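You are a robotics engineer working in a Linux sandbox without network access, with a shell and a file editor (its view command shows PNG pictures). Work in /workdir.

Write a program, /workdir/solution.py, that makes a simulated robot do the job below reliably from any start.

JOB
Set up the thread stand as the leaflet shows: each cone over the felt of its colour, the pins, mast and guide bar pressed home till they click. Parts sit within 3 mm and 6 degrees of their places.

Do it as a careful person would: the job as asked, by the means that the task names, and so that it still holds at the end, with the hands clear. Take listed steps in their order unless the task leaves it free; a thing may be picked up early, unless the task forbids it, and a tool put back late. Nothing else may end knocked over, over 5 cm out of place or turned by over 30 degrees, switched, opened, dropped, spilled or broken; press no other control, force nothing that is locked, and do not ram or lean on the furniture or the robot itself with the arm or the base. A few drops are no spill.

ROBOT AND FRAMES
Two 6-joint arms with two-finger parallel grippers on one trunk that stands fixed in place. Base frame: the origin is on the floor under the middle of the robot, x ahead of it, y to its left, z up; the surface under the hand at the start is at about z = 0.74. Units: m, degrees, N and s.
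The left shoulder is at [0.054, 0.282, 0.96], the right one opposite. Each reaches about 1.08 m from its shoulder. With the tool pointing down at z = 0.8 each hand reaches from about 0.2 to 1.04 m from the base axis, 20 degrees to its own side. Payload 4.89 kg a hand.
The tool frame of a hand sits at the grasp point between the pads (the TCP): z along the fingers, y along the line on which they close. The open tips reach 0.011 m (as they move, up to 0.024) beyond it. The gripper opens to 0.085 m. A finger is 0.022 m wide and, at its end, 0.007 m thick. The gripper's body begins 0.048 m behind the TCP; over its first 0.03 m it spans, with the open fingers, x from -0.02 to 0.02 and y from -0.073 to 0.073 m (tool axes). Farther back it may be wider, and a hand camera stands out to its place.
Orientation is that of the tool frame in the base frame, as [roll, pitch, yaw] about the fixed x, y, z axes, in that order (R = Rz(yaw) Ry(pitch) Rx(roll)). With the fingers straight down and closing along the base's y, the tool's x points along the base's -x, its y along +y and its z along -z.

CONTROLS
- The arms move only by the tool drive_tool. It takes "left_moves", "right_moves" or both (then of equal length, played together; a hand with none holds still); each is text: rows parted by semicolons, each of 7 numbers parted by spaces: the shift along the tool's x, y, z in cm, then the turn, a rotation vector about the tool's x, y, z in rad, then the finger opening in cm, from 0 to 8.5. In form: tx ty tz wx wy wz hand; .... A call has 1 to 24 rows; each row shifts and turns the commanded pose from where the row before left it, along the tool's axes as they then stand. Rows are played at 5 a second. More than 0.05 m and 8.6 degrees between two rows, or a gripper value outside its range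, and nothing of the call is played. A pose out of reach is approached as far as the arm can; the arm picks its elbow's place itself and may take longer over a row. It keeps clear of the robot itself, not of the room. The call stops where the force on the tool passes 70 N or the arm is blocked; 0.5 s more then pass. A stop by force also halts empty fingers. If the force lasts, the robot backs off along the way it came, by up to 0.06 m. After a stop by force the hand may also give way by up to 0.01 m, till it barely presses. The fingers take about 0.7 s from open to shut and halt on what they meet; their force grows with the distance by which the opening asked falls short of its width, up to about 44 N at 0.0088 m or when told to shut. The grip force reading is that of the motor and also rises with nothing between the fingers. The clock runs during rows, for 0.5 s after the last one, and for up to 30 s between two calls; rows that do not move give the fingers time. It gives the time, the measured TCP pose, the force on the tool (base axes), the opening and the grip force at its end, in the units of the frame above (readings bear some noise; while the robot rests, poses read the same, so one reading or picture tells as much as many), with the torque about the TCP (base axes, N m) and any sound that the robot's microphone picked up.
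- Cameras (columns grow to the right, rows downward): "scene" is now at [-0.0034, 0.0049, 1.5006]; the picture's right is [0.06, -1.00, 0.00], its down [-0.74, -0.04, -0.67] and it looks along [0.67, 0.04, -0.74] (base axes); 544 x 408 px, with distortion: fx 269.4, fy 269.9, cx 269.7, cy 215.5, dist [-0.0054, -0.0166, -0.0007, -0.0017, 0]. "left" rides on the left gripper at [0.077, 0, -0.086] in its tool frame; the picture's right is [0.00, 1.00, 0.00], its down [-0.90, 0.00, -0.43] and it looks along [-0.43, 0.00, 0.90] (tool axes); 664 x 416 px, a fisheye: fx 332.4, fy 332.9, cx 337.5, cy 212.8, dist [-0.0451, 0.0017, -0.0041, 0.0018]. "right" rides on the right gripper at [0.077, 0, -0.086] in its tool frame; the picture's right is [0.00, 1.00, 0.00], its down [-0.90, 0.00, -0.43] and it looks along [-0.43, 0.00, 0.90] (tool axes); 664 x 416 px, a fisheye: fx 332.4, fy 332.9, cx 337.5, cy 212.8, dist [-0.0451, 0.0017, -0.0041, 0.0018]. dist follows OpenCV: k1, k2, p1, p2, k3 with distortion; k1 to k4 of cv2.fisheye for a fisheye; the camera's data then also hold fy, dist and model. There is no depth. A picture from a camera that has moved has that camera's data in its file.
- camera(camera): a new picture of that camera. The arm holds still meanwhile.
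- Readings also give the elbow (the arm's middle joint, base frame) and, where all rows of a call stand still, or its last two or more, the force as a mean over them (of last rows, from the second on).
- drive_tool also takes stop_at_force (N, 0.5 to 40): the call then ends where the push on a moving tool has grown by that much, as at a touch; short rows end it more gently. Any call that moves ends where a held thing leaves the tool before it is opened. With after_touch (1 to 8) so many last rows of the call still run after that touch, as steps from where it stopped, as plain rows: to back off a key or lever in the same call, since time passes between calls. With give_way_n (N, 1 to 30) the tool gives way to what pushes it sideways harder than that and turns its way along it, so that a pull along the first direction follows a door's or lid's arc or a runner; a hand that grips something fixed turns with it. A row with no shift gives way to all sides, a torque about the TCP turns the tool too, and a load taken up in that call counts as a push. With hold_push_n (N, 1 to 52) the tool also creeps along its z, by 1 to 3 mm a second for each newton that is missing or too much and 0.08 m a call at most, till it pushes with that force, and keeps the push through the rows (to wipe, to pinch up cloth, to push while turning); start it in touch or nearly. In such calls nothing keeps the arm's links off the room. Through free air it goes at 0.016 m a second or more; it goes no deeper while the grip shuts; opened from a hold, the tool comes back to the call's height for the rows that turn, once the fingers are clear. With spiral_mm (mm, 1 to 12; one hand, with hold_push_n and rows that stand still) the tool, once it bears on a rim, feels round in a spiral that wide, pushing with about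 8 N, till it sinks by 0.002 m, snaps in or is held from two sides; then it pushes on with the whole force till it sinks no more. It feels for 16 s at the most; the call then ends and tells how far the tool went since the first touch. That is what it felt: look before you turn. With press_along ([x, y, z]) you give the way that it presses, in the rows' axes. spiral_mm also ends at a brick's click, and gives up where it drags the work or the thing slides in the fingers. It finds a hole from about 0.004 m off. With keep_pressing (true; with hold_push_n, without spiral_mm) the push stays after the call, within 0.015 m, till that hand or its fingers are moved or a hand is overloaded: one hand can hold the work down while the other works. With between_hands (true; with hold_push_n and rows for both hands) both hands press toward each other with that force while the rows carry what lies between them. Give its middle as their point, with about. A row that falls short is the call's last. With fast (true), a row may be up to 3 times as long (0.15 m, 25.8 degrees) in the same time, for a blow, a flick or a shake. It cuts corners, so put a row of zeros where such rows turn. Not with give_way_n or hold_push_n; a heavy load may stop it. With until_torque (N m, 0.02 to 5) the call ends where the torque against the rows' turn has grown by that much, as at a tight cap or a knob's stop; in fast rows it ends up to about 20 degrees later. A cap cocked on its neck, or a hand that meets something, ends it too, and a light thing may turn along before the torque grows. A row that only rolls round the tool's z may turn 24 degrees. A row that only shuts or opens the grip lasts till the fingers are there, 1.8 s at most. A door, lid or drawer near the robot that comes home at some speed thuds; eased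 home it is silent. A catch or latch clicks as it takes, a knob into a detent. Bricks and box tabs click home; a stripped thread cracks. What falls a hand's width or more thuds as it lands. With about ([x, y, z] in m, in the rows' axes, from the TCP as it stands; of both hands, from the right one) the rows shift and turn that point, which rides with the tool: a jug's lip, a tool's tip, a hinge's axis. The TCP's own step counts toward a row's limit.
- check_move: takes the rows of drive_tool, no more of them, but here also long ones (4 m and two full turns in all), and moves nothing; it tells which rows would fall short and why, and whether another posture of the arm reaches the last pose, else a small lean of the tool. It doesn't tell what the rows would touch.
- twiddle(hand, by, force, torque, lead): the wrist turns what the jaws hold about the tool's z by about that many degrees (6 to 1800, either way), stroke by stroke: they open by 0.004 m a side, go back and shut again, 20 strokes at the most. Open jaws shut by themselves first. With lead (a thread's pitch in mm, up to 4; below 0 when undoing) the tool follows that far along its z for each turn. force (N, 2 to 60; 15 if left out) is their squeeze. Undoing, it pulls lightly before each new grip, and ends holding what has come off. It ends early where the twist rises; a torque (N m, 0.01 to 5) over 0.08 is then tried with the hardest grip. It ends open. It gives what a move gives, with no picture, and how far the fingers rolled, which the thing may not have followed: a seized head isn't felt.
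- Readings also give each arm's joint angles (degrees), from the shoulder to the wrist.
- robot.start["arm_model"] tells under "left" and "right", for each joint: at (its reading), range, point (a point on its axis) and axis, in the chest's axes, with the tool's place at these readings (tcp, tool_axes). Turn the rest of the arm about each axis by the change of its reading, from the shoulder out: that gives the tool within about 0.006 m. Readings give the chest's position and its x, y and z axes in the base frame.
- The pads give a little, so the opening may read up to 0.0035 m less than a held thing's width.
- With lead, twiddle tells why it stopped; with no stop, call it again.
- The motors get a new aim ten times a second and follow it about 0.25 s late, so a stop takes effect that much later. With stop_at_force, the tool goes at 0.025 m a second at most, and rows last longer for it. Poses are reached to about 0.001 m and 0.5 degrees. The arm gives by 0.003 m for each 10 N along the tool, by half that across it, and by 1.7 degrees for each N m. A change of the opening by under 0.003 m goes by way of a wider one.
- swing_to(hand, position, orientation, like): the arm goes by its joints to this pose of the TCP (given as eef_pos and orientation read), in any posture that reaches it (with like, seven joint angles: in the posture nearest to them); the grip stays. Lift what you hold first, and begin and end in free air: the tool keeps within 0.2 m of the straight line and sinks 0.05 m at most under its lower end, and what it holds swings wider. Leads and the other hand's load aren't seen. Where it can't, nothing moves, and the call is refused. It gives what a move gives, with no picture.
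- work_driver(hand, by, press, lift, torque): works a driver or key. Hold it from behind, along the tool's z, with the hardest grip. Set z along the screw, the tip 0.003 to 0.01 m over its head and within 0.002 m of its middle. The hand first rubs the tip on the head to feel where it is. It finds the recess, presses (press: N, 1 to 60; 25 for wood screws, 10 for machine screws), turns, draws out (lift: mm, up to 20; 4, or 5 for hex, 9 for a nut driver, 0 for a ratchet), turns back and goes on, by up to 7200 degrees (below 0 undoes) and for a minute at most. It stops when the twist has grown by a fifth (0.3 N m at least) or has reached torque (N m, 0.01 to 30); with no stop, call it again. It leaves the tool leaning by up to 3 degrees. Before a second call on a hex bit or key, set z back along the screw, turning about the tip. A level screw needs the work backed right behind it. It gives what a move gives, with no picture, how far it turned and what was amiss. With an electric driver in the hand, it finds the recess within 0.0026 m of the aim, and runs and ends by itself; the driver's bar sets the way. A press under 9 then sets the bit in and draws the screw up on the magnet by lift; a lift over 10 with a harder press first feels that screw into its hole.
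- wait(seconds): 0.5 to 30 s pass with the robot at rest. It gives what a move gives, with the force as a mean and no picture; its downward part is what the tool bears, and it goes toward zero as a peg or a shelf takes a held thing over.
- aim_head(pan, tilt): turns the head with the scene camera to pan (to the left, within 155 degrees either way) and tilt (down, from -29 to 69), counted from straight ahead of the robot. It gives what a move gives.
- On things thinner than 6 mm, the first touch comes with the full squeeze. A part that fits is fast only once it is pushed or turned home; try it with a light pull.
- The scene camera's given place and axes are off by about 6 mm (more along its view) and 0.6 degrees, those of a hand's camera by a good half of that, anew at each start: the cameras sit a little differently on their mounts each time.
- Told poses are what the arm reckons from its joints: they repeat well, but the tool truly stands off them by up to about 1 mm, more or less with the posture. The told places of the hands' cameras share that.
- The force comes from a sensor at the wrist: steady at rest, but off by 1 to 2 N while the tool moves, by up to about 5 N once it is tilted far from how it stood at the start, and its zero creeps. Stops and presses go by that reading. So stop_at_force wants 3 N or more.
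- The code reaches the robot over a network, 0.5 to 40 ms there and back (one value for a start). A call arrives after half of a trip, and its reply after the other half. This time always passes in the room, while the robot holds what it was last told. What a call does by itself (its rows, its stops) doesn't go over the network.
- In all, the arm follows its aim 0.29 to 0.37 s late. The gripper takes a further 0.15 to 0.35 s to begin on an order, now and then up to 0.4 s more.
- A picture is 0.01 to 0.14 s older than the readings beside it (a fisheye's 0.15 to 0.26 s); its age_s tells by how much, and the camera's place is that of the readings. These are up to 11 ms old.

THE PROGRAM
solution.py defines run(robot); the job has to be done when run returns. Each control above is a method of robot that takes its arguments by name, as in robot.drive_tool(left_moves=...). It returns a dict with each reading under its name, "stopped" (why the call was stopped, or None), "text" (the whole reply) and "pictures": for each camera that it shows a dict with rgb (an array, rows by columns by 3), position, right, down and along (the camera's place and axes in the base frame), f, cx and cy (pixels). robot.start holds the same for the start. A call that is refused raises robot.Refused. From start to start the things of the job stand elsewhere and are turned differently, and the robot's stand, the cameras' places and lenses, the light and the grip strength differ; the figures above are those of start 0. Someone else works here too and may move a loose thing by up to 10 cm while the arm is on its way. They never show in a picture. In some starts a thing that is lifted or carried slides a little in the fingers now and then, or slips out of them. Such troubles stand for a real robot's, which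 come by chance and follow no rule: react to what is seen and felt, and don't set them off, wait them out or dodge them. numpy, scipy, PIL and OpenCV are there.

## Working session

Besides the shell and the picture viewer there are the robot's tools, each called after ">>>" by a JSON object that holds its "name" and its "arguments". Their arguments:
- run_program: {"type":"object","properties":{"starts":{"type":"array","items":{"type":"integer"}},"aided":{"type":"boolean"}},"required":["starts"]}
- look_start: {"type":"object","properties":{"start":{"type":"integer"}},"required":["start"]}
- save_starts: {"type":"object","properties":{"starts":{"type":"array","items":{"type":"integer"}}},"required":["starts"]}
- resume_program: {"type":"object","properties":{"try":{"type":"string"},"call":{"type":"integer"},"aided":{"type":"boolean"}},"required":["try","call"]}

Start 0 reads:
clock: 0.0
left_eef_pos: [0.6376, 0.2605, 1.0504]
left_orientation: [180.0, 0.0, -180.0]
left_force: [0.0, 0.0, 0.0]
left_ft_torque: [0.0, 0.0, 0.0]
left_finger_gap: 0.0852
left_grip_force: 0.1
left_joint angles: [2.5, 13.6, 0.0, 88.2, 101.9, 90.0, 2.5]
left_elbow: [0.16, 0.4091, 1.3731]
right_eef_pos: [0.5457, -0.328, 1.0057]
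right_orientation: [-180.0, 0.0, 180.0]
right_force: [0.0, 0.0, 0.0]
right_ft_torque: [0.0, 0.0, 0.0]
right_finger_gap: 0.0852
right_grip_force: 0.2
right_joint angles: [-5.1, 1.2, 0.0, 109.3, 110.5, 90.0, -5.0]
right_elbow: [0.0688, -0.4141, 1.3848]
chest position: [-0.0001, 0.0, 0.96]
chest axes: [[1.0, 0.0, 0.0], [0.0, 1.0, 0.0], [0.0, 0.0, 1.0]]
head pan, tilt: [3.4, 48.0]
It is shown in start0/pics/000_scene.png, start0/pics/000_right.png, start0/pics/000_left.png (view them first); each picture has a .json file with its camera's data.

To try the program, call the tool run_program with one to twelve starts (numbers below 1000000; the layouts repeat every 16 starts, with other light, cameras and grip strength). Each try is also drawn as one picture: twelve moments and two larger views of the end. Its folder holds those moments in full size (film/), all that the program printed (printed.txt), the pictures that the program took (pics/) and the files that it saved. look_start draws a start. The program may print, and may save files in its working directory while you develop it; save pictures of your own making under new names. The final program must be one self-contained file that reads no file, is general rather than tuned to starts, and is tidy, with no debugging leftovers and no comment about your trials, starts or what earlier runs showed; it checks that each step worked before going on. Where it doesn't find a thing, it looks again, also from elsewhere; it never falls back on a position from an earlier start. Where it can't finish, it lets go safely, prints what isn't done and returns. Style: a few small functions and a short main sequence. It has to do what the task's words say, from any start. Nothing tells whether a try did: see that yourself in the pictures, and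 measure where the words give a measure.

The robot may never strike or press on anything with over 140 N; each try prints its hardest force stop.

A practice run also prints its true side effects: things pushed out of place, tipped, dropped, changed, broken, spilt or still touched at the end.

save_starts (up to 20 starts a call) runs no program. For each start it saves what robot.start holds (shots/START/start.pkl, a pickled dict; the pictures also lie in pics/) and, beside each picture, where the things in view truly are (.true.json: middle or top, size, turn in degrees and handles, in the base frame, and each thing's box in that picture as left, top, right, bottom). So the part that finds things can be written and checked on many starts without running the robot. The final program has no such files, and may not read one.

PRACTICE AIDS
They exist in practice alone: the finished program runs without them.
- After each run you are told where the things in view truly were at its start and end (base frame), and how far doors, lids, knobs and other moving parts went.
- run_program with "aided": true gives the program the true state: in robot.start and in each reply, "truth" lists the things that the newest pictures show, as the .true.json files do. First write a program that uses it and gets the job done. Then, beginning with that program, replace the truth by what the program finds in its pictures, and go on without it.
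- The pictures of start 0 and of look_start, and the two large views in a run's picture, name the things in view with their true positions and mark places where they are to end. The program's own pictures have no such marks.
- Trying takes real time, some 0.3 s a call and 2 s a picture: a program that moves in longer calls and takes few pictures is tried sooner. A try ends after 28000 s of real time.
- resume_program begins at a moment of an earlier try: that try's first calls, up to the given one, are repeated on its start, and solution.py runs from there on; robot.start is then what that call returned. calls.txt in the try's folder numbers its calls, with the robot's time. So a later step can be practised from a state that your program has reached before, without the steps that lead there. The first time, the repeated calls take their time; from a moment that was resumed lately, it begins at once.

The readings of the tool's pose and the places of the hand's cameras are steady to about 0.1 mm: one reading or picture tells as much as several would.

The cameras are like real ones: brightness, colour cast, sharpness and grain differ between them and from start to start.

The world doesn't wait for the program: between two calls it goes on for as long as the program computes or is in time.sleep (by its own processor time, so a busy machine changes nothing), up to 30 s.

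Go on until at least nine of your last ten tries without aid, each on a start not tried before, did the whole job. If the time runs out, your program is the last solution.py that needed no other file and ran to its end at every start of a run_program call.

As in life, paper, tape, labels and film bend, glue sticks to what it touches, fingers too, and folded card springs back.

```bash
cd /workdir; ls -laR . | head -50; cat start0/pics/*.json; nproc; free -g
```

```text
.:
total 16
drwxr-xr-x  4 agent agent 4096 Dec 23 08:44 .
drwxr-xr-x 22 root  root  4096 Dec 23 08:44 ..
drwxr-xr-x  2 agent agent 4096 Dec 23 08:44 pics
drwxr-xr-x  3 agent agent 4096 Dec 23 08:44 start0

./pics:
total 8
drwxr-xr-x 2 agent agent 4096 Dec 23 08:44 .
drwxr-xr-x 4 agent agent 4096 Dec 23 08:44 ..

./start0:
total 12
drwxr-xr-x 3 agent agent 4096 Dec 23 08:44 .
drwxr-xr-x 4 agent agent 4096 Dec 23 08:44 ..
drwxr-xr-x 2 agent agent 4096 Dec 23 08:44 pics

./start0/pics:
total 1016
drwxr-xr-x 2 agent agent   4096 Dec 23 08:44 .
drwxr-xr-x 3 agent agent   4096 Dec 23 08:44 ..
-rw-r--r-- 1 agent agent    272 Jan  1  1970 000_left.json
-rw-r--r-- 1 agent agent 355482 Jan  1  1970 000_left.png
-rw-r--r-- 1 agent agent    272 Jan  1  1970 000_right.json
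-rw-r--r-- 1 agent agent 338812 Jan  1  1970 000_right.png
-rw-r--r-- 1 agent agent    280 Jan  1  1970 000_scene.json
-rw-r--r-- 1 agent agent 323007 Jan  1  1970 000_scene.png
{"position": [0.5606, 0.2592, 1.1367], "right": [-0.0008, 1.0, 0.0014], "down": [0.9025, 0.0001, 0.4307], "along": [0.4307, 0.0015, -0.9025], "f": 332.4, "cx": 337.5, "cy": 212.8, "fy": 332.9, "dist": [-0.0451, 0.0017, -0.0041, 0.0018], "model": "fisheye", "age_s": 0.236}{"position": [0.4687, -0.329, 1.0924], "right": [0.0001, 1.0, 0.0015], "down": [0.9032, -0.0007, 0.4294], "along": [0.4294, 0.0012, -0.9032], "f": 332.4, "cx": 337.5, "cy": 212.8, "fy": 332.9, "dist": [-0.0451, 0.0017, -0.0041, 0.0018], "model": "fisheye", "age_s": 0.164}{"position": [-0.0034, 0.0049, 1.5006], "right": [0.0592, -0.9982, 0.0], "down": [-0.7415, -0.0439, -0.6696], "along": [0.6684, 0.0396, -0.7428], "f": 269.4, "cx": 269.7, "cy": 215.5, "fy": 269.9, "dist": [-0.0054, -0.0166, -0.0007, -0.0017, 0], "model": "radial", "age_s": 0.044}2
               total        used        free      shared  buff/cache   available
Mem:               3           0           3           0           0           3
Swap:              0           0           0
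```

View /workdir/start0/pics/000_scene.png

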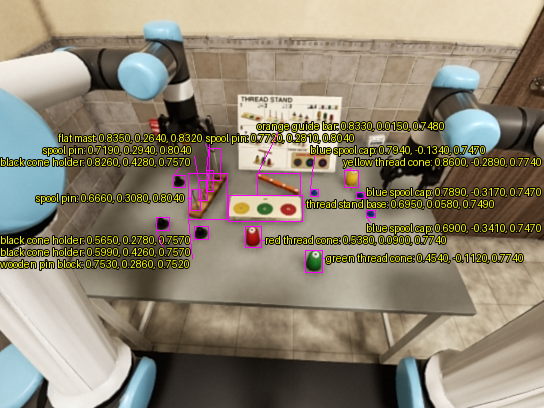

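View /workdir/start0/pics/000_right.png

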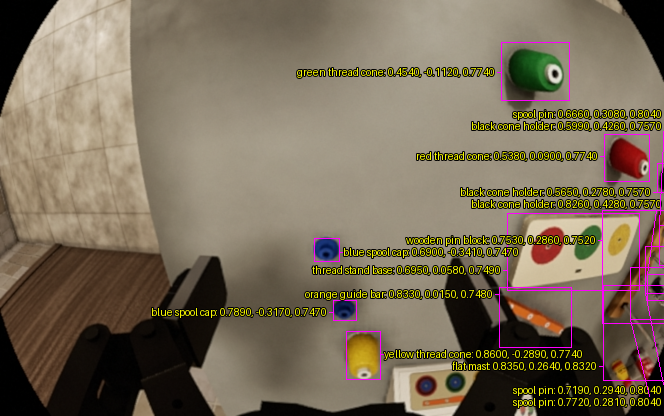

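View /workdir/start0/pics/000_left.png

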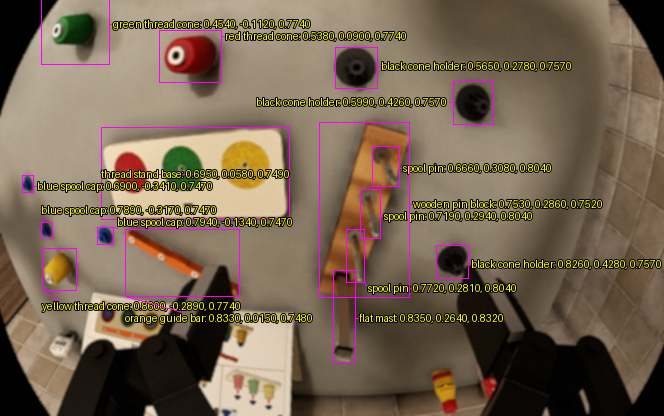

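>>> {"name": "save_starts", "arguments": {"starts": [0,1,2,3,4,5,6,7,8,9,10,11,12,13,14,15]}}

```text
shots/0: start.pkl, pics/000_scene.true.json, pics/000_right.true.json, pics/000_left.true.json
shots/1: start.pkl, pics/000_scene.true.json, pics/000_right.true.json, pics/000_left.true.json
shots/2: start.pkl, pics/000_scene.true.json, pics/000_right.true.json, pics/000_left.true.json
shots/3: start.pkl, pics/000_scene.true.json, pics/000_right.true.json, pics/000_left.true.json
shots/4: start.pkl, pics/000_scene.true.json, pics/000_right.true.json, pics/000_left.true.json
shots/5: start.pkl, pics/000_scene.true.json, pics/000_right.true.json, pics/000_left.true.json
shots/6: start.pkl, pics/000_scene.true.json, pics/000_right.true.json, pics/000_left.true.json
shots/7: start.pkl, pics/000_scene.true.json, pics/000_right.true.json, pics/000_left.true.json
shots/8: start.pkl, pics/000_scene.true.json, pics/000_right.true.json, pics/000_left.true.json
shots/9: start.pkl, pics/000_scene.true.json, pics/000_right.true.json, pics/000_left.true.json
shots/10: start.pkl, pics/000_scene.true.json, pics/000_right.true.json, pics/000_left.true.json
shots/11: start.pkl, pics/000_scene.true.json, pics/000_right.true.json, pics/000_left.true.json
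shots/12: start.pkl, pics/000_scene.true.json, pics/000_right.true.json, pics/000_left.true.json
shots/13: start.pkl, pics/000_scene.true.json, pics/000_right.true.json, pics/000_left.true.json
shots/14: start.pkl, pics/000_scene.true.json, pics/000_right.true.json, pics/000_left.true.json
shots/15: start.pkl, pics/000_scene.true.json, pics/000_right.true.json, pics/000_left.true.json
```

```bash
cd /workdir; ls -R shots | head -30; cat shots/0/pics/*scene.true.json; python3 -c "
import pickle
d=pickle.load(open('shots/0/start.pkl','rb'))
for k,v in d.items():
    if k!='pictures': print(k,v)
for k,v in d['pictures'].items(): print(k,{a:(b if a!='rgb' else b.shape) for a,b in v.items()})
"; python3 -c "import cv2,scipy,numpy,sys;print(cv2.__version__,scipy.__version__,numpy.__version__,sys.version)"; pip list 2>/dev/null
```

```text
shots:
0
1
10
11
12
13
14
15
2
3
4
5
6
7
8
9

shots/0:
pics
start.pkl

shots/0/pics:
000_left.json
000_left.png
000_left.true.json
000_right.json
000_right.png
000_right.true.json
000_scene.json
{"time_s": 0.0, "things": [{"name": "thread stand base", "centre": [0.695, 0.058, 0.749], "size": [0.27, 0.112, 0.018], "yaw": -89.0, "tilt": 0, "foot_top_z": [0.74, 0.758], "box": [228, 195, 302, 221]}, {"name": "black cone holder", "centre": [0.826, 0.428, 0.757], "size": [0.048, 0.048, 0.034], "yaw": -139.0, "tilt": 0, "foot_top_z": [0.74, 0.774], "box": [173, 175, 185, 187]}, {"name": "yellow thread cone", "centre": [0.86, -0.289, 0.774], "size": [0.051, 0.051, 0.068], "yaw": -164.0, "tilt": 0, "foot_top_z": [0.74, 0.808], "box": [344, 170, 358, 187]}, {"name": "blue spool cap", "centre": [0.69, -0.341, 0.747], "size": [0.032, 0.032, 0.014], "yaw": 16.0, "tilt": 0, "foot_top_z": [0.74, 0.754], "box": [366, 210, 375, 217]}, {"name": "black cone holder",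 "centre": [0.565, 0.278, 0.757], "size": [0.048, 0.048, 0.034], "yaw": -143.0, "tilt": 0, "foot_top_z": [0.74, 0.774], "box": [194, 226, 208, 239]}, {"name": "green thread cone", "centre": [0.454, -0.112, 0.774], "size": [0.051, 0.051, 0.068], "yaw": 33.0, "tilt": 0, "foot_top_z": [0.74, 0.808], "box": [305, 250, 322, 272]}, {"name": "blue spool cap", "centre": [0.794, -0.134, 0.747], "size": [0.032, 0.032, 0.014], "yaw": 12.0, "tilt": 0, "foot_top_z": [0.74, 0.754], "box": [310, 189, 318, 196]}, {"name": "black cone holder", "centre": [0.599, 0.426, 0.757], "size": [0.048, 0.048, 0.034], "yaw": -102.0, "tilt": 0, "foot_top_z": [0.74, 0.774], "box": [156, 217, 169, 230]}, {"name": "red thread cone", "centre": [0.538, 0.09, 0.774], "size": [0.051, 0.051, 0.068], "yaw": 180.0, "tilt": 0, "foot_top_z": [0.74, 0.808], "box": [245, 226, 261, 247]}, {"name": "blue spool cap", "centre": [0.789, -0.317, 0.747], "size": [0.032, 0.032, 0.014], "yaw": -66.0, "tilt": 0, "foot_top_z": [0.74, 0.754], "box": [356, 192, 364, 198]}, {"name": "spool pin", "centre": [0.666, 0.308, 0.804], "size": [0.022, 0.022, 0.105], "yaw": -104.0, "tilt": 0, "foot_top_z": [0.752, 0.857], "box": [191, 189, 200, 210]}, {"name": "spool pin", "centre": [0.719, 0.294, 0.804], "size": [0.022, 0.022, 0.105], "yaw": -104.0, "tilt": 0, "foot_top_z": [0.752, 0.857], "box": [198, 180, 207, 200]}, {"name": "spool pin", "centre": [0.772, 0.281, 0.804], "size": [0.022, 0.022, 0.105], "yaw": -104.0, "tilt": 0, "foot_top_z": [0.752, 0.857], "box": [206, 170, 213, 191]}, {"name": "flat mast", "centre": [0.835, 0.264, 0.832], "size": [0.022, 0.014, 0.161], "yaw": -104.0, "tilt": 0, "foot_top_z": [0.752, 0.913], "box": [209, 148, 220, 180]}, {"name": "orange guide bar", "centre": [0.833, 0.015, 0.748], "size": [0.2, 0.018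, 0.016], "yaw": -119.0, "tilt": 0, "foot_top_z": [0.74, 0.756], "box": [257, 173, 300, 195]}, {"name": "wooden pin block", "centre": [0.753, 0.286, 0.752], "size": [0.05, 0.24, 0.024], "yaw": -104.0, "tilt": 0, "foot_top_z": [0.74, 0.764], "box": [188, 173, 227, 219]}]}stopped None
text clock: 0.0
left_eef_pos: [0.6376, 0.2605, 1.0504]
left_orientation: [180.0, 0.0, -180.0]
left_force: [0.0, 0.0, 0.0]
left_ft_torque: [0.0, 0.0, 0.0]
left_finger_gap: 0.0852
left_grip_force: 0.1
left_joint angles: [2.5, 13.6, 0.0, 88.2, 101.9, 90.0, 2.5]
left_elbow: [0.16, 0.4091, 1.3731]
right_eef_pos: [0.5457, -0.328, 1.0057]
right_orientation: [-180.0, 0.0, 180.0]
right_force: [0.0, 0.0, 0.0]
right_ft_torque: [0.0, 0.0, 0.0]
right_finger_gap: 0.0852
right_grip_force: 0.2
right_joint angles: [-5.1, 1.2, 0.0, 109.3, 110.5, 90.0, -5.0]
right_elbow: [0.0688, -0.4141, 1.3848]
chest position: [-0.0001, 0.0, 0.96]
chest axes: [[1.0, 0.0, 0.0], [0.0, 1.0, 0.0], [0.0, 0.0, 1.0]]
head pan, tilt: [3.4, 48.0]
clock 0.0
left_eef_pos [0.6376, 0.2605, 1.0504]
left_orientation [180.0, 0.0, -180.0]
left_force [0.0, 0.0, 0.0]
left_ft_torque [0.0, 0.0, 0.0]
left_finger_gap 0.0852
left_grip_force 0.1
left_joint angles [2.5, 13.6, 0.0, 88.2, 101.9, 90.0, 2.5]
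left_elbow [0.16, 0.4091, 1.3731]
right_eef_pos [0.5457, -0.328, 1.0057]
right_orientation [-180.0, 0.0, 180.0]
right_force [0.0, 0.0, 0.0]
right_ft_torque [0.0, 0.0, 0.0]
right_finger_gap 0.0852
right_grip_force 0.2
right_joint angles [-5.1, 1.2, 0.0, 109.3, 110.5, 90.0, -5.0]
right_elbow [0.0688, -0.4141, 1.3848]
chest position [-0.0001, 0.0, 0.96]
chest axes [[1.0, 0.0, 0.0], [0.0, 1.0, 0.0], [0.0, 0.0, 1.0]]
head pan, tilt [3.4, 48.0]
arm_model {'left': {'at': [2.51, 13.64, 0.0, 88.22, 101.9, 90.03, 2.53], 'range': [[-170.0, 170.0], [-95.0, 112.0], [0.0, 0.0], [2.0, 164.0], [-66.0, 273.0], [-170.0, 170.0], [-175.0, 175.0]], 'point': [[0.06, 0.42, 0.0], [0.054, 0.2821, 0.0], [0.054, 0.2821, 0.0], [0.1598, 0.4086, 0.413], [0.5431, 0.3918, 0.3325], [0.5375, 0.2649, 0.3325], [0.6375, 0.2606, 0.2325]], 'axis': [[0.0, 0.0, -1.0], [0.0438, 0.999, 0.0], [0.0, 0.0, 0.0], [0.0438, 0.999, 0.0], [-0.0438, -0.999, 0.0], [0.999, -0.0438, 0.0007], [-0.0007, -0.0005, 1.0]], 'slides': [False, False, False, False, False, False, False], 'tcp': [0.6376, 0.2606, 0.0905], 'tool_axes': [[-1.0, -0.0003, -0.0007], [-0.0003, 1.0, 0.0005], [0.0007, 0.0005, -1.0]]}, 'right': {'at': [-5.05, 1.17, 0.0, 109.32, 110.45, 89.96, -5.04], 'range': [[-170.0, 170.0], [-95.0, 112.0], [0.0, 0.0], [2.0, 164.0], [-66.0, 273.0], [-170.0, 170.0], [-175.0, 175.0]], 'point': [[0.06, -0.42, 0.0], [0.0722, -0.2825, 0.0], [0.0722, -0.2825, 0.0], [0.0693, -0.4138, 0.4249], [0.435, -0.4461, 0.2877], [0.4462, -0.3196, 0.2877], [0.5458, -0.3284, 0.1876]], 'axis': [[0.0, 0.0, 1.0], [0.0881, 0.9961, 0.0], [0.0, 0.0, 0.0], [0.0881, 0.9961, 0.0], [-0.0881, -0.9961, 0.0], [-0.9961, 0.0881, 0.0007], [-0.0007, 0.0008, -1.0]], 'slides': [False, False, False, False, False, False, False], 'tcp': [0.5457, -0.3283, 0.0455], 'tool_axes':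 [[-1.0, 0.0002, 0.0007], [0.0002, 1.0, 0.0008], [-0.0007, 0.0008, -1.0]]}}
scene {'position': array([-0.0034,  0.0049,  1.5006]), 'right': array([ 0.0592, -0.9982,  0.    ]), 'down': array([-0.7415, -0.0439, -0.6696]), 'along': array([ 0.6684,  0.0396, -0.7428]), 'f': 269.4, 'cx': 269.7, 'cy': 215.5, 'fy': 269.9, 'dist': array([-0.0054, -0.0166, -0.0007, -0.0017,  0.    ]), 'model': 'radial', 'age_s': 0.044, 'rgb': (408, 544, 3)}
right {'position': array([ 0.4687, -0.329 ,  1.0924]), 'right': array([1.0e-04, 1.0e+00, 1.5e-03]), 'down': array([ 9.032e-01, -7.000e-04,  4.294e-01]), 'along': array([ 0.4294,  0.0012, -0.9032]), 'f': 332.4, 'cx': 337.5, 'cy': 212.8, 'fy': 332.9, 'dist': array([-0.0451,  0.0017, -0.0041,  0.0018]), 'model': 'fisheye', 'age_s': 0.164, 'rgb': (416, 664, 3)}
left {'position': array([0.5606, 0.2592, 1.1367]), 'right': array([-8.0e-04,  1.0e+00,  1.4e-03]), 'down': array([9.025e-01, 1.000e-04, 4.307e-01]), 'along': array([ 0.4307,  0.0015, -0.9025]), 'f': 332.4, 'cx': 337.5, 'cy': 212.8, 'fy': 332.9, 'dist': array([-0.0451,  0.0017, -0.0041,  0.0018]), 'model': 'fisheye', 'age_s': 0.236, 'rgb': (416, 664, 3)}
4.12.0 1.16.1 2.3.5 3.13.15 (main, Aug  5 2026, 12:25:43) [GCC 15.3.0]
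```

```bash
cd /workdir; mkdir -p dev; cat > dev/m.py <<'E'
import pickle,cv2,numpy as np,json
for g in range(4):
    ims=[]
    for s in range(4*g,4*g+4):
        d=pickle.load(open(f'shots/{s}/start.pkl','rb'))
        im=d['pictures']['scene']['rgb'][60:330,90:450,::-1]
        ims.append(cv2.resize(im,None,fx=2.5,fy=2.5,interpolation=cv2.INTER_CUBIC))
    cv2.imwrite(f'dev/sc{g}.png',np.vstack([np.hstack(ims[:2]),np.hstack(ims[2:])]))
for s in range(16):
    t=json.load(open(f'shots/{s}/pics/000_scene.true.json'))
    d=pickle.load(open(f'shots/{s}/start.pkl','rb'))
    print('---',s,d['left_eef_pos'],d['right_eef_pos'],d['head pan, tilt'],d['chest position'])
    for o in sorted(t['things'],key=lambda o:o['name']): print('  ',o['name'],o['centre'],o['size'],o['yaw'],o['tilt'], {k:v for k,v in o.items() if k not in('name','centre','size','yaw','tilt','box','foot_top_z')})
E
python3 dev/m.py
```

```text
--- 0 [0.6376, 0.2605, 1.0504] [0.5457, -0.328, 1.0057] [3.4, 48.0] [-0.0001, 0.0, 0.96]
   black cone holder [0.826, 0.428, 0.757] [0.048, 0.048, 0.034] -139.0 0 {}
   black cone holder [0.565, 0.278, 0.757] [0.048, 0.048, 0.034] -143.0 0 {}
   black cone holder [0.599, 0.426, 0.757] [0.048, 0.048, 0.034] -102.0 0 {}
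   blue spool cap [0.69, -0.341, 0.747] [0.032, 0.032, 0.014] 16.0 0 {}
   blue spool cap [0.794, -0.134, 0.747] [0.032, 0.032, 0.014] 12.0 0 {}
   blue spool cap [0.789, -0.317, 0.747] [0.032, 0.032, 0.014] -66.0 0 {}
   flat mast [0.835, 0.264, 0.832] [0.022, 0.014, 0.161] -104.0 0 {}
   green thread cone [0.454, -0.112, 0.774] [0.051, 0.051, 0.068] 33.0 0 {}
   orange guide bar [0.833, 0.015, 0.748] [0.2, 0.018, 0.016] -119.0 0 {}
   red thread cone [0.538, 0.09, 0.774] [0.051, 0.051, 0.068] 180.0 0 {}
   spool pin [0.666, 0.308, 0.804] [0.022, 0.022, 0.105] -104.0 0 {}
   spool pin [0.719, 0.294, 0.804] [0.022, 0.022, 0.105] -104.0 0 {}
   spool pin [0.772, 0.281, 0.804] [0.022, 0.022, 0.105] -104.0 0 {}
   thread stand base [0.695, 0.058, 0.749] [0.27, 0.112, 0.018] -89.0 0 {}
   wooden pin block [0.753, 0.286, 0.752] [0.05, 0.24, 0.024] -104.0 0 {}
   yellow thread cone [0.86, -0.289, 0.774] [0.051, 0.051, 0.068] -164.0 0 {}
--- 1 [0.5266, 0.2968, 1.0502] [0.5231, -0.2013, 1.0252] [-2.5, 38.7] [0.0001, -0.0001, 0.96]
   black cone holder [0.551, 0.247, 0.757] [0.048, 0.048, 0.034] 124.0 0 {}
   black cone holder [0.672, 0.457, 0.757] [0.048, 0.048, 0.034] -12.0 0 {}
   black cone holder [0.844, 0.432, 0.757] [0.048, 0.048, 0.034] -120.0 0 {}
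   blue spool cap [1.044, -0.192, 0.747] [0.032, 0.032, 0.014] -74.0 0 {}
   blue spool cap [0.866, 0.015, 0.747] [0.032, 0.032, 0.014] 45.0 0 {}
   blue spool cap [0.865, -0.179, 0.747] [0.032, 0.032, 0.014] 152.0 0 {}
   flat mast [0.909, 0.338, 0.832] [0.022, 0.014, 0.161] -82.0 0 {}
   green thread cone [0.688, -0.274, 0.774] [0.051, 0.051, 0.068] 101.0 0 {}
   orange guide bar [0.929, 0.116, 0.748] [0.2, 0.018, 0.016] -147.0 0 {}
   red thread cone [0.643, -0.129, 0.774] [0.051, 0.051, 0.068] 33.0 0 {}
   spool pin [0.735, 0.314, 0.804] [0.022, 0.022, 0.105] -82.0 0 {}
   spool pin [0.79, 0.321, 0.804] [0.022, 0.022, 0.105] -82.0 0 {}
   spool pin [0.844, 0.329, 0.804] [0.022, 0.022, 0.105] -82.0 0 {}
   thread stand base [0.648, 0.089, 0.749] [0.27, 0.112, 0.018] 24.0 0 {}
   wooden pin block [0.825, 0.326, 0.752] [0.05, 0.24, 0.024] -82.0 0 {}
   yellow thread cone [0.946, -0.047, 0.774] [0.051, 0.051, 0.068] 36.0 0 {}
--- 2 [0.6701, 0.2655, 1.0098] [0.701, -0.3825, 1.0236] [3.4, 48.6] [-0.0001, -0.0001, 0.96]
   black cone holder [0.737, 0.312, 0.757] [0.048, 0.048, 0.034] 69.0 0 {}
   black cone holder [0.52, 0.321, 0.757] [0.048, 0.048, 0.034] 82.0 0 {}
   black cone holder [0.841, 0.43, 0.757] [0.048, 0.048, 0.034] 151.0 0 {}
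   blue spool cap [0.798, -0.097, 0.747] [0.032, 0.032, 0.014] 36.0 0 {}
   blue spool cap [0.779, -0.317, 0.747] [0.032, 0.032, 0.014] 100.0 0 {}
   blue spool cap [0.663, -0.142, 0.747] [0.032, 0.032, 0.014] -176.0 0 {}
   flat mast [0.734, 0.179, 0.832] [0.022, 0.014, 0.161] -86.0 0 {}
   green thread cone [0.602, -0.136, 0.774] [0.051, 0.051, 0.068] -177.0 0 {}
   orange guide bar [0.948, 0.169, 0.748] [0.2, 0.018, 0.016] -105.0 0 {}
   red thread cone [0.801, 0.066, 0.774] [0.051, 0.051, 0.068] -128.0 0 {}
   spool pin [0.56, 0.168, 0.804] [0.022, 0.022, 0.105] -86.0 0 {}
   spool pin [0.615, 0.172, 0.804] [0.022, 0.022, 0.105] -86.0 0 {}
   spool pin [0.67, 0.175, 0.804] [0.022, 0.022, 0.105] -86.0 0 {}
   thread stand base [0.59, 0.031, 0.749] [0.27, 0.112, 0.018] -3.0 0 {}
   wooden pin block [0.65, 0.174, 0.752] [0.05, 0.24, 0.024] -86.0 0 {}
   yellow thread cone [0.884, -0.138, 0.774] [0.051, 0.051, 0.068] -88.0 0 {}
--- 3 [0.6731, 0.2066, 1.0412] [0.631, -0.3168, 1.0642] [8.3, 48.2] [-0.0002, 0.0001, 0.9601]
   black cone holder [0.764, 0.45, 0.757] [0.048, 0.048, 0.034] -150.0 0 {}
   black cone holder [0.457, 0.263, 0.757] [0.048, 0.048, 0.034] 31.0 0 {}
   black cone holder [0.556, 0.205, 0.757] [0.048, 0.048, 0.034] -107.0 0 {}
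   blue spool cap [0.86, -0.305, 0.747] [0.032, 0.032, 0.014] -172.0 0 {}
   blue spool cap [0.657, -0.274, 0.747] [0.032, 0.032, 0.014] -95.0 0 {}
   blue spool cap [0.898, 0.024, 0.747] [0.032, 0.032, 0.014] 169.0 0 {}
   flat mast [0.84, 0.262, 0.832] [0.022, 0.014, 0.161] -111.0 0 {}
   green thread cone [0.474, -0.107, 0.774] [0.051, 0.051, 0.068] 22.0 0 {}
   orange guide bar [0.611, -0.074, 0.748] [0.2, 0.018, 0.016] 82.0 0 {}
   red thread cone [0.613, 0.115, 0.774] [0.051, 0.051, 0.068] 81.0 0 {}
   spool pin [0.677, 0.323, 0.804] [0.022, 0.022, 0.105] -111.0 0 {}
   spool pin [0.728, 0.304, 0.804] [0.022, 0.022, 0.105] -111.0 0 {}
   spool pin [0.78, 0.284, 0.804] [0.022, 0.022, 0.105] -111.0 0 {}
   thread stand base [0.732, 0.013, 0.749] [0.27, 0.112, 0.018] -86.0 0 {}
   wooden pin block [0.761, 0.291, 0.752] [0.05, 0.24, 0.024] -111.0 0 {}
   yellow thread cone [0.757, -0.189, 0.774] [0.051, 0.051, 0.068] 177.0 0 {}
--- 4 [0.4167, 0.5624, 1.0968] [0.5017, -0.3831, 1.014] [-1.0, 48.0] [0.0001, 0.0, 0.9601]
   black cone holder [0.73, 0.073, 0.757] [0.048, 0.048, 0.034] -66.0 0 {}
   black cone holder [0.781, 0.353, 0.757] [0.048, 0.048, 0.034] -166.0 0 {}
   black cone holder [0.969, 0.175, 0.757] [0.048, 0.048, 0.034] 175.0 0 {}
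   blue spool cap [0.93, -0.224, 0.747] [0.032, 0.032, 0.014] 152.0 0 {}
   blue spool cap [0.845, -0.317, 0.747] [0.032, 0.032, 0.014] 73.0 0 {}
   blue spool cap [0.693, -0.224, 0.747] [0.032, 0.032, 0.014] 135.0 0 {}
   flat mast [0.859, 0.221, 0.832] [0.022, 0.014, 0.161] -101.0 0 {}
   green thread cone [0.883, -0.102, 0.774] [0.051, 0.051, 0.068] -59.0 0 {}
   orange guide bar [0.885, 0.066, 0.748] [0.2, 0.018, 0.016] -87.0 0 {}
   red thread cone [0.716, -0.338, 0.774] [0.051, 0.051, 0.068] -99.0 0 {}
   spool pin [0.687, 0.254, 0.804] [0.022, 0.022, 0.105] -101.0 0 {}
   spool pin [0.741, 0.244, 0.804] [0.022, 0.022, 0.105] -101.0 0 {}
   spool pin [0.795, 0.233, 0.804] [0.022, 0.022, 0.105] -101.0 0 {}
   thread stand base [0.665, -0.085, 0.749] [0.27, 0.112, 0.018] 162.0 0 {}
   yellow thread cone [0.813, 0.143, 0.774] [0.051, 0.051, 0.068] 164.0 0 {}
--- 5 [0.5609, 0.2114, 1.0389] [0.5349, -0.1682, 1.03] [4.1, 49.9] [-0.0003, -0.0002, 0.9598]
   black cone holder [0.448, 0.221, 0.757] [0.048, 0.048, 0.034] 96.0 0 {}
   black cone holder [0.743, 0.119, 0.757] [0.048, 0.048, 0.034] -98.0 0 {}
   black cone holder [0.563, 0.348, 0.757] [0.048, 0.048, 0.034] -22.0 0 {}
   blue spool cap [0.664, 0.108, 0.747] [0.032, 0.032, 0.014] -122.0 0 {}
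   blue spool cap [0.833, -0.068, 0.747] [0.032, 0.032, 0.014] 1.0 0 {}
   blue spool cap [0.81, -0.164, 0.747] [0.032, 0.032, 0.014] 177.0 0 {}
   flat mast [0.758, 0.2, 0.832] [0.022, 0.014, 0.161] -95.0 0 {}
   green thread cone [0.769, -0.239, 0.774] [0.051, 0.051, 0.068] -22.0 0 {}
   orange guide bar [0.717, 0.321, 0.748] [0.2, 0.018, 0.016] 158.0 0 {}
   red thread cone [0.452, -0.234, 0.774] [0.051, 0.051, 0.068] 113.0 0 {}
   spool pin [0.584, 0.215, 0.804] [0.022, 0.022, 0.105] -95.0 0 {}
   spool pin [0.638, 0.21, 0.804] [0.022, 0.022, 0.105] -95.0 0 {}
   spool pin [0.693, 0.206, 0.804] [0.022, 0.022, 0.105] -95.0 0 {}
   thread stand base [0.46, 0.03, 0.749] [0.27, 0.112, 0.018] 84.0 0 {}
   wooden pin block [0.673, 0.207, 0.752] [0.05, 0.24, 0.024] -95.0 0 {}
   yellow thread cone [0.636, -0.047, 0.774] [0.051, 0.051, 0.068] 76.0 0 {}
--- 6 [0.6996, 0.3704, 1.0515] [0.5216, -0.2055, 1.0893] [9.6, 47.4] [-0.0002, -0.0001, 0.9598]
   black cone holder [0.526, 0.143, 0.757] [0.048, 0.048, 0.034] -36.0 0 {}
   black cone holder [0.419, 0.266, 0.757] [0.048, 0.048, 0.034] 62.0 0 {}
   black cone holder [0.567, 0.34, 0.757] [0.048, 0.048, 0.034] 84.0 0 {}
   blue spool cap [0.875, -0.043, 0.747] [0.032, 0.032, 0.014] -176.0 0 {}
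   blue spool cap [0.639, -0.068, 0.747] [0.032, 0.032, 0.014] -29.0 0 {}
   blue spool cap [0.671, -0.165, 0.747] [0.032, 0.032, 0.014] -104.0 0 {}
   flat mast [0.827, 0.35, 0.832] [0.022, 0.014, 0.161] -80.0 0 {}
   green thread cone [0.792, -0.122, 0.774] [0.051, 0.051, 0.068] -105.0 0 {}
   orange guide bar [0.813, 0.073, 0.748] [0.2, 0.018, 0.016] 80.0 0 {}
   red thread cone [0.478, -0.001, 0.774] [0.051, 0.051, 0.068] 62.0 0 {}
   spool pin [0.655, 0.321, 0.804] [0.022, 0.022, 0.105] -80.0 0 {}
   spool pin [0.709, 0.33, 0.804] [0.022, 0.022, 0.105] -80.0 0 {}
   spool pin [0.763, 0.339, 0.804] [0.022, 0.022, 0.105] -80.0 0 {}
   thread stand base [0.68, 0.128, 0.749] [0.27, 0.112, 0.018] -87.0 0 {}
   wooden pin block [0.743, 0.336, 0.752] [0.05, 0.24, 0.024] -80.0 0 {}
   yellow thread cone [0.949, -0.167, 0.774] [0.051, 0.051, 0.068] 126.0 0 {}
--- 7 [0.5708, 0.2037, 0.9994] [0.6243, -0.2843, 1.0055] [0.1, 48.3] [0.0001, -0.0, 0.96]
   black cone holder [0.854, 0.368, 0.757] [0.048, 0.048, 0.034] -113.0 0 {}
   black cone holder [0.747, 0.3, 0.757] [0.048, 0.048, 0.034] -170.0 0 {}
   black cone holder [1.044, 0.221, 0.757] [0.048, 0.048, 0.034] 154.0 0 {}
   blue spool cap [0.722, -0.217, 0.747] [0.032, 0.032, 0.014] 0.0 0 {}
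   blue spool cap [0.911, -0.143, 0.747] [0.032, 0.032, 0.014] -108.0 0 {}
   blue spool cap [0.884, -0.063, 0.747] [0.032, 0.032, 0.014] 140.0 0 {}
   flat mast [0.818, 0.216, 0.832] [0.022, 0.014, 0.161] -88.0 0 {}
   green thread cone [0.787, -0.113, 0.774] [0.051, 0.051, 0.068] 91.0 0 {}
   orange guide bar [0.797, 0.057, 0.748] [0.2, 0.018, 0.016] 86.0 0 {}
   red thread cone [0.602, -0.189, 0.774] [0.051, 0.051, 0.068] 149.0 0 {}
   spool pin [0.643, 0.21, 0.804] [0.022, 0.022, 0.105] -88.0 0 {}
   spool pin [0.698, 0.212, 0.804] [0.022, 0.022, 0.105] -88.0 0 {}
   spool pin [0.753, 0.214, 0.804] [0.022, 0.022, 0.105] -88.0 0 {}
   thread stand base [0.565, 0.025, 0.749] [0.27, 0.112, 0.018] 151.0 0 {}
   wooden pin block [0.733, 0.213, 0.752] [0.05, 0.24, 0.024] -88.0 0 {}
   yellow thread cone [0.684, -0.31, 0.774] [0.051, 0.051, 0.068] 47.0 0 {}
--- 8 [0.5215, 0.2055, 1.0888] [0.5818, -0.2743, 0.9906] [-4.1, 37.8] [-0.0, 0.0002, 0.96]
   black cone holder [0.517, 0.284, 0.757] [0.048, 0.048, 0.034] -2.0 0 {}
   black cone holder [0.815, 0.427, 0.757] [0.048, 0.048, 0.034] 178.0 0 {}
   black cone holder [0.589, 0.27, 0.757] [0.048, 0.048, 0.034] -114.0 0 {}
   blue spool cap [0.806, -0.217, 0.747] [0.032, 0.032, 0.014] -65.0 0 {}
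   blue spool cap [0.534, -0.003, 0.747] [0.032, 0.032, 0.014] 93.0 0 {}
   blue spool cap [0.647, -0.009, 0.747] [0.032, 0.032, 0.014] -90.0 0 {}
   flat mast [0.898, 0.302, 0.832] [0.022, 0.014, 0.161] -106.0 0 {}
   green thread cone [0.904, 0.198, 0.774] [0.051, 0.051, 0.068] 108.0 0 {}
   orange guide bar [0.892, 0.044, 0.748] [0.2, 0.018, 0.016] 91.0 0 {}
   red thread cone [0.547, 0.105, 0.774] [0.051, 0.051, 0.068] -26.0 0 {}
   spool pin [0.73, 0.351, 0.804] [0.022, 0.022, 0.105] -106.0 0 {}
   spool pin [0.783, 0.336, 0.804] [0.022, 0.022, 0.105] -106.0 0 {}
   spool pin [0.836, 0.32, 0.804] [0.022, 0.022, 0.105] -106.0 0 {}
   thread stand base [0.747, 0.078, 0.749] [0.27, 0.112, 0.018] -89.0 0 {}
   yellow thread cone [0.712, -0.124, 0.774] [0.051, 0.051, 0.068] -99.0 0 {}
--- 9 [0.6407, 0.0885, 0.9915] [0.6491, -0.4144, 1.0167] [-6.5, 45.0] [-0.0001, -0.0001, 0.96]
   black cone holder [0.667, 0.101, 0.757] [0.048, 0.048, 0.034] -93.0 0 {}
   black cone holder [0.897, 0.31, 0.757] [0.048, 0.048, 0.034] 138.0 0 {}
   black cone holder [0.774, 0.279, 0.757] [0.048, 0.048, 0.034] 158.0 0 {}
   blue spool cap [0.587, -0.287, 0.747] [0.032, 0.032, 0.014] 23.0 0 {}
   blue spool cap [0.964, -0.205, 0.747] [0.032, 0.032, 0.014] -13.0 0 {}
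   blue spool cap [0.709, -0.383, 0.747] [0.032, 0.032, 0.014] 19.0 0 {}
   flat mast [0.908, 0.074, 0.832] [0.022, 0.014, 0.161] -120.0 0 {}
   green thread cone [0.694, -0.259, 0.774] [0.051, 0.051, 0.068] 7.0 0 {}
   orange guide bar [0.878, -0.123, 0.748] [0.2, 0.018, 0.016] -92.0 0 {}
   red thread cone [0.807, -0.355, 0.774] [0.051, 0.051, 0.068] 53.0 0 {}
   spool pin [0.756, 0.162, 0.804] [0.022, 0.022, 0.105] -120.0 0 {}
   spool pin [0.804, 0.134, 0.804] [0.022, 0.022, 0.105] -120.0 0 {}
   spool pin [0.851, 0.107, 0.804] [0.022, 0.022, 0.105] -120.0 0 {}
   thread stand base [0.674, -0.135, 0.749] [0.27, 0.112, 0.018] 175.0 0 {}
   wooden pin block [0.834, 0.117, 0.752] [0.05, 0.24, 0.024] -120.0 0 {}
   yellow thread cone [0.854, -0.451, 0.774] [0.051, 0.051, 0.068] -126.0 0 {}
--- 10 [0.517, 0.2168, 1.0549] [0.6525, -0.2332, 1.0855] [0.3, 50.0] [-0.0001, -0.0001, 0.9601]
   black cone holder [0.446, 0.177, 0.757] [0.048, 0.048, 0.034] -104.0 0 {}
   black cone holder [0.601, 0.369, 0.757] [0.048, 0.048, 0.034] -170.0 0 {}
   black cone holder [0.884, 0.375, 0.757] [0.048, 0.048, 0.034] -177.0 0 {}
   blue spool cap [0.678, -0.184, 0.747] [0.032, 0.032, 0.014] 100.0 0 {}
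   blue spool cap [0.796, -0.297, 0.747] [0.032, 0.032, 0.014] 36.0 0 {}
   blue spool cap [0.494, -0.043, 0.747] [0.032, 0.032, 0.014] -43.0 0 {}
   flat mast [0.784, 0.278, 0.832] [0.022, 0.014, 0.161] -90.0 0 {}
   green thread cone [0.54, -0.199, 0.774] [0.051, 0.051, 0.068] 35.0 0 {}
   orange guide bar [0.825, 0.049, 0.748] [0.2, 0.018, 0.016] 48.0 0 {}
   red thread cone [0.848, -0.121, 0.774] [0.051, 0.051, 0.068] 60.0 0 {}
   spool pin [0.609, 0.277, 0.804] [0.022, 0.022, 0.105] -90.0 0 {}
   spool pin [0.664, 0.277, 0.804] [0.022, 0.022, 0.105] -90.0 0 {}
   spool pin [0.719, 0.277, 0.804] [0.022, 0.022, 0.105] -90.0 0 {}
   thread stand base [0.654, 0.058, 0.749] [0.27, 0.112, 0.018] -84.0 0 {}
   wooden pin block [0.699, 0.277, 0.752] [0.05, 0.24, 0.024] -90.0 0 {}
   yellow thread cone [0.867, 0.19, 0.774] [0.051, 0.051, 0.068] 69.0 0 {}
--- 11 [0.5319, 0.1767, 1.0719] [0.5615, -0.3066, 1.047] [-6.5, 46.3] [-0.0001, 0.0, 0.96]
   black cone holder [0.557, -0.038, 0.757] [0.048, 0.048, 0.034] 28.0 0 {}
   black cone holder [0.617, 0.315, 0.757] [0.048, 0.048, 0.034] 101.0 0 {}
   black cone holder [0.856, -0.042, 0.757] [0.048, 0.048, 0.034] 174.0 0 {}
   blue spool cap [0.831, -0.161, 0.747] [0.032, 0.032, 0.014] -69.0 0 {}
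   blue spool cap [0.557, -0.249, 0.747] [0.032, 0.032, 0.014] -150.0 0 {}
   blue spool cap [0.924, -0.321, 0.747] [0.032, 0.032, 0.014] 5.0 0 {}
   flat mast [0.853, 0.185, 0.832] [0.022, 0.014, 0.161] -83.0 0 {}
   green thread cone [0.629, -0.45, 0.774] [0.051, 0.051, 0.068] -102.0 0 {}
   orange guide bar [0.929, -0.077, 0.748] [0.2, 0.018, 0.016] 87.0 0 {}
   red thread cone [0.577, -0.149, 0.774] [0.051, 0.051, 0.068] -119.0 0 {}
   spool pin [0.679, 0.163, 0.804] [0.022, 0.022, 0.105] -83.0 0 {}
   spool pin [0.734, 0.17, 0.804] [0.022, 0.022, 0.105] -83.0 0 {}
   spool pin [0.789, 0.177, 0.804] [0.022, 0.022, 0.105] -83.0 0 {}
   thread stand base [0.72, -0.05, 0.749] [0.27, 0.112, 0.018] -90.0 0 {}
   wooden pin block [0.769, 0.175, 0.752] [0.05, 0.24, 0.024] -83.0 0 {}
   yellow thread cone [0.862, -0.301, 0.774] [0.051, 0.051, 0.068] 178.0 0 {}
--- 12 [0.5194, 0.2108, 1.0565] [0.4891, -0.2748, 1.089] [4.3, 37.6] [0.0001, 0.0, 0.9599]
   black cone holder [1.025, 0.325, 0.757] [0.048, 0.048, 0.034] -103.0 0 {}
   black cone holder [0.641, 0.278, 0.757] [0.048, 0.048, 0.034] 33.0 0 {}
   black cone holder [0.931, 0.037, 0.757] [0.048, 0.048, 0.034] 174.0 0 {}
   blue spool cap [0.798, -0.25, 0.747] [0.032, 0.032, 0.014] -126.0 0 {}
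   blue spool cap [0.771, -0.189, 0.747] [0.032, 0.032, 0.014] 24.0 0 {}
   blue spool cap [0.88, -0.214, 0.747] [0.032, 0.032, 0.014] -174.0 0 {}
   flat mast [0.926, 0.198, 0.832] [0.022, 0.014, 0.161] -90.0 0 {}
   green thread cone [0.763, -0.363, 0.774] [0.051, 0.051, 0.068] 64.0 0 {}
   orange guide bar [0.727, -0.064, 0.748] [0.2, 0.018, 0.016] 165.0 0 {}
   red thread cone [0.927, -0.048, 0.774] [0.051, 0.051, 0.068] 37.0 0 {}
   spool pin [0.751, 0.199, 0.804] [0.022, 0.022, 0.105] -90.0 0 {}
   spool pin [0.806, 0.198, 0.804] [0.022, 0.022, 0.105] -90.0 0 {}
   spool pin [0.861, 0.198, 0.804] [0.022, 0.022, 0.105] -90.0 0 {}
   thread stand base [0.733, 0.09, 0.749] [0.27, 0.112, 0.018] 180.0 0 {}
   wooden pin block [0.841, 0.198, 0.752] [0.05, 0.24, 0.024] -90.0 0 {}
   yellow thread cone [0.637, -0.342, 0.774] [0.051, 0.051, 0.068] 179.0 0 {}
--- 13 [0.5205, 0.2084, 1.0104] [0.6876, -0.3921, 0.9858] [8.7, 49.1] [-0.0, -0.0001, 0.96]
   black cone holder [0.502, 0.365, 0.757] [0.048, 0.048, 0.034] 81.0 0 {}
   black cone holder [0.582, 0.317, 0.757] [0.048, 0.048, 0.034] -43.0 0 {}
   black cone holder [0.829, 0.185, 0.757] [0.048, 0.048, 0.034] 78.0 0 {}
   blue spool cap [0.655, -0.199, 0.747] [0.032, 0.032, 0.014] 53.0 0 {}
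   blue spool cap [0.796, -0.254, 0.747] [0.032, 0.032, 0.014] -105.0 0 {}
   blue spool cap [0.842, -0.189, 0.747] [0.032, 0.032, 0.014] 42.0 0 {}
   flat mast [0.713, 0.221, 0.832] [0.022, 0.014, 0.161] -96.0 0 {}
   green thread cone [0.485, -0.071, 0.774] [0.051, 0.051, 0.068] 86.0 0 {}
   orange guide bar [0.754, -0.047, 0.748] [0.2, 0.018, 0.016] 81.0 0 {}
   red thread cone [0.482, 0.095, 0.774] [0.051, 0.051, 0.068] 61.0 0 {}
   spool pin [0.539, 0.24, 0.804] [0.022, 0.022, 0.105] -96.0 0 {}
   spool pin [0.594, 0.234, 0.804] [0.022, 0.022, 0.105] -96.0 0 {}
   spool pin [0.648, 0.228, 0.804] [0.022, 0.022, 0.105] -96.0 0 {}
   thread stand base [0.635, 0.031, 0.749] [0.27, 0.112, 0.018] -95.0 0 {}
   wooden pin block [0.628, 0.23, 0.752] [0.05, 0.24, 0.024] -96.0 0 {}
   yellow thread cone [0.569, -0.203, 0.774] [0.051, 0.051, 0.068] 177.0 0 {}
--- 14 [0.6471, 0.2312, 1.0588] [0.5107, -0.2321, 1.0721] [-3.9, 48.3] [0.0001, -0.0001, 0.9601]
   black cone holder [0.631, -0.002, 0.757] [0.048, 0.048, 0.034] 149.0 0 {}
   black cone holder [0.579, 0.349, 0.757] [0.048, 0.048, 0.034] -102.0 0 {}
   black cone holder [0.487, 0.228, 0.757] [0.048, 0.048, 0.034] 99.0 0 {}
   blue spool cap [0.759, -0.4, 0.747] [0.032, 0.032, 0.014] -152.0 0 {}
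   blue spool cap [0.909, -0.25, 0.747] [0.032, 0.032, 0.014] -178.0 0 {}
   blue spool cap [0.625, -0.157, 0.747] [0.032, 0.032, 0.014] -114.0 0 {}
   flat mast [0.859, 0.236, 0.832] [0.022, 0.014, 0.161] -95.0 0 {}
   green thread cone [0.893, -0.141, 0.774] [0.051, 0.051, 0.068] -110.0 0 {}
   orange guide bar [0.873, 0.025, 0.748] [0.2, 0.018, 0.016] 76.0 0 {}
   red thread cone [0.748, -0.29, 0.774] [0.051, 0.051, 0.068] 167.0 0 {}
   spool pin [0.684, 0.252, 0.804] [0.022, 0.022, 0.105] -95.0 0 {}
   spool pin [0.739, 0.247, 0.804] [0.022, 0.022, 0.105] -95.0 0 {}
   spool pin [0.794, 0.242, 0.804] [0.022, 0.022, 0.105] -95.0 0 {}
   thread stand base [0.754, -0.003, 0.749] [0.27, 0.112, 0.018] -89.0 0 {}
   wooden pin block [0.774, 0.244, 0.752] [0.05, 0.24, 0.024] -95.0 0 {}
   yellow thread cone [0.596, -0.23, 0.774] [0.051, 0.051, 0.068] 159.0 0 {}
--- 15 [0.7069, 0.3457, 1.0133] [0.6422, -0.1712, 1.0344] [4.6, 51.3] [0.0, 0.0, 0.9601]
   black cone holder [0.846, 0.183, 0.757] [0.048, 0.048, 0.034] -117.0 0 {}
   black cone holder [0.826, 0.319, 0.757] [0.048, 0.048, 0.034] 39.0 0 {}
   black cone holder [0.768, 0.498, 0.757] [0.048, 0.048, 0.034] 26.0 0 {}
   blue spool cap [0.823, -0.15, 0.747] [0.032, 0.032, 0.014] -36.0 0 {}
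   blue spool cap [0.61, -0.002, 0.747] [0.032, 0.032, 0.014] -156.0 0 {}
   blue spool cap [0.562, -0.145, 0.747] [0.032, 0.032, 0.014] -135.0 0 {}
   flat mast [0.731, 0.33, 0.832] [0.022, 0.014, 0.161] -89.0 0 {}
   green thread cone [0.622, -0.321, 0.774] [0.051, 0.051, 0.068] -172.0 0 {}
   orange guide bar [0.711, 0.103, 0.748] [0.2, 0.018, 0.016] -75.0 0 {}
   red thread cone [0.679, -0.128, 0.774] [0.051, 0.051, 0.068] 108.0 0 {}
   spool pin [0.556, 0.326, 0.804] [0.022, 0.022, 0.105] -89.0 0 {}
   spool pin [0.611, 0.327, 0.804] [0.022, 0.022, 0.105] -89.0 0 {}
   spool pin [0.666, 0.328, 0.804] [0.022, 0.022, 0.105] -89.0 0 {}
   thread stand base [0.491, 0.145, 0.749] [0.27, 0.112, 0.018] -23.0 0 {}
   wooden pin block [0.646, 0.328, 0.752] [0.05, 0.24, 0.024] -89.0 0 {}
   yellow thread cone [0.811, 0.038, 0.774] [0.051, 0.051, 0.068] -128.0 0 {}
```

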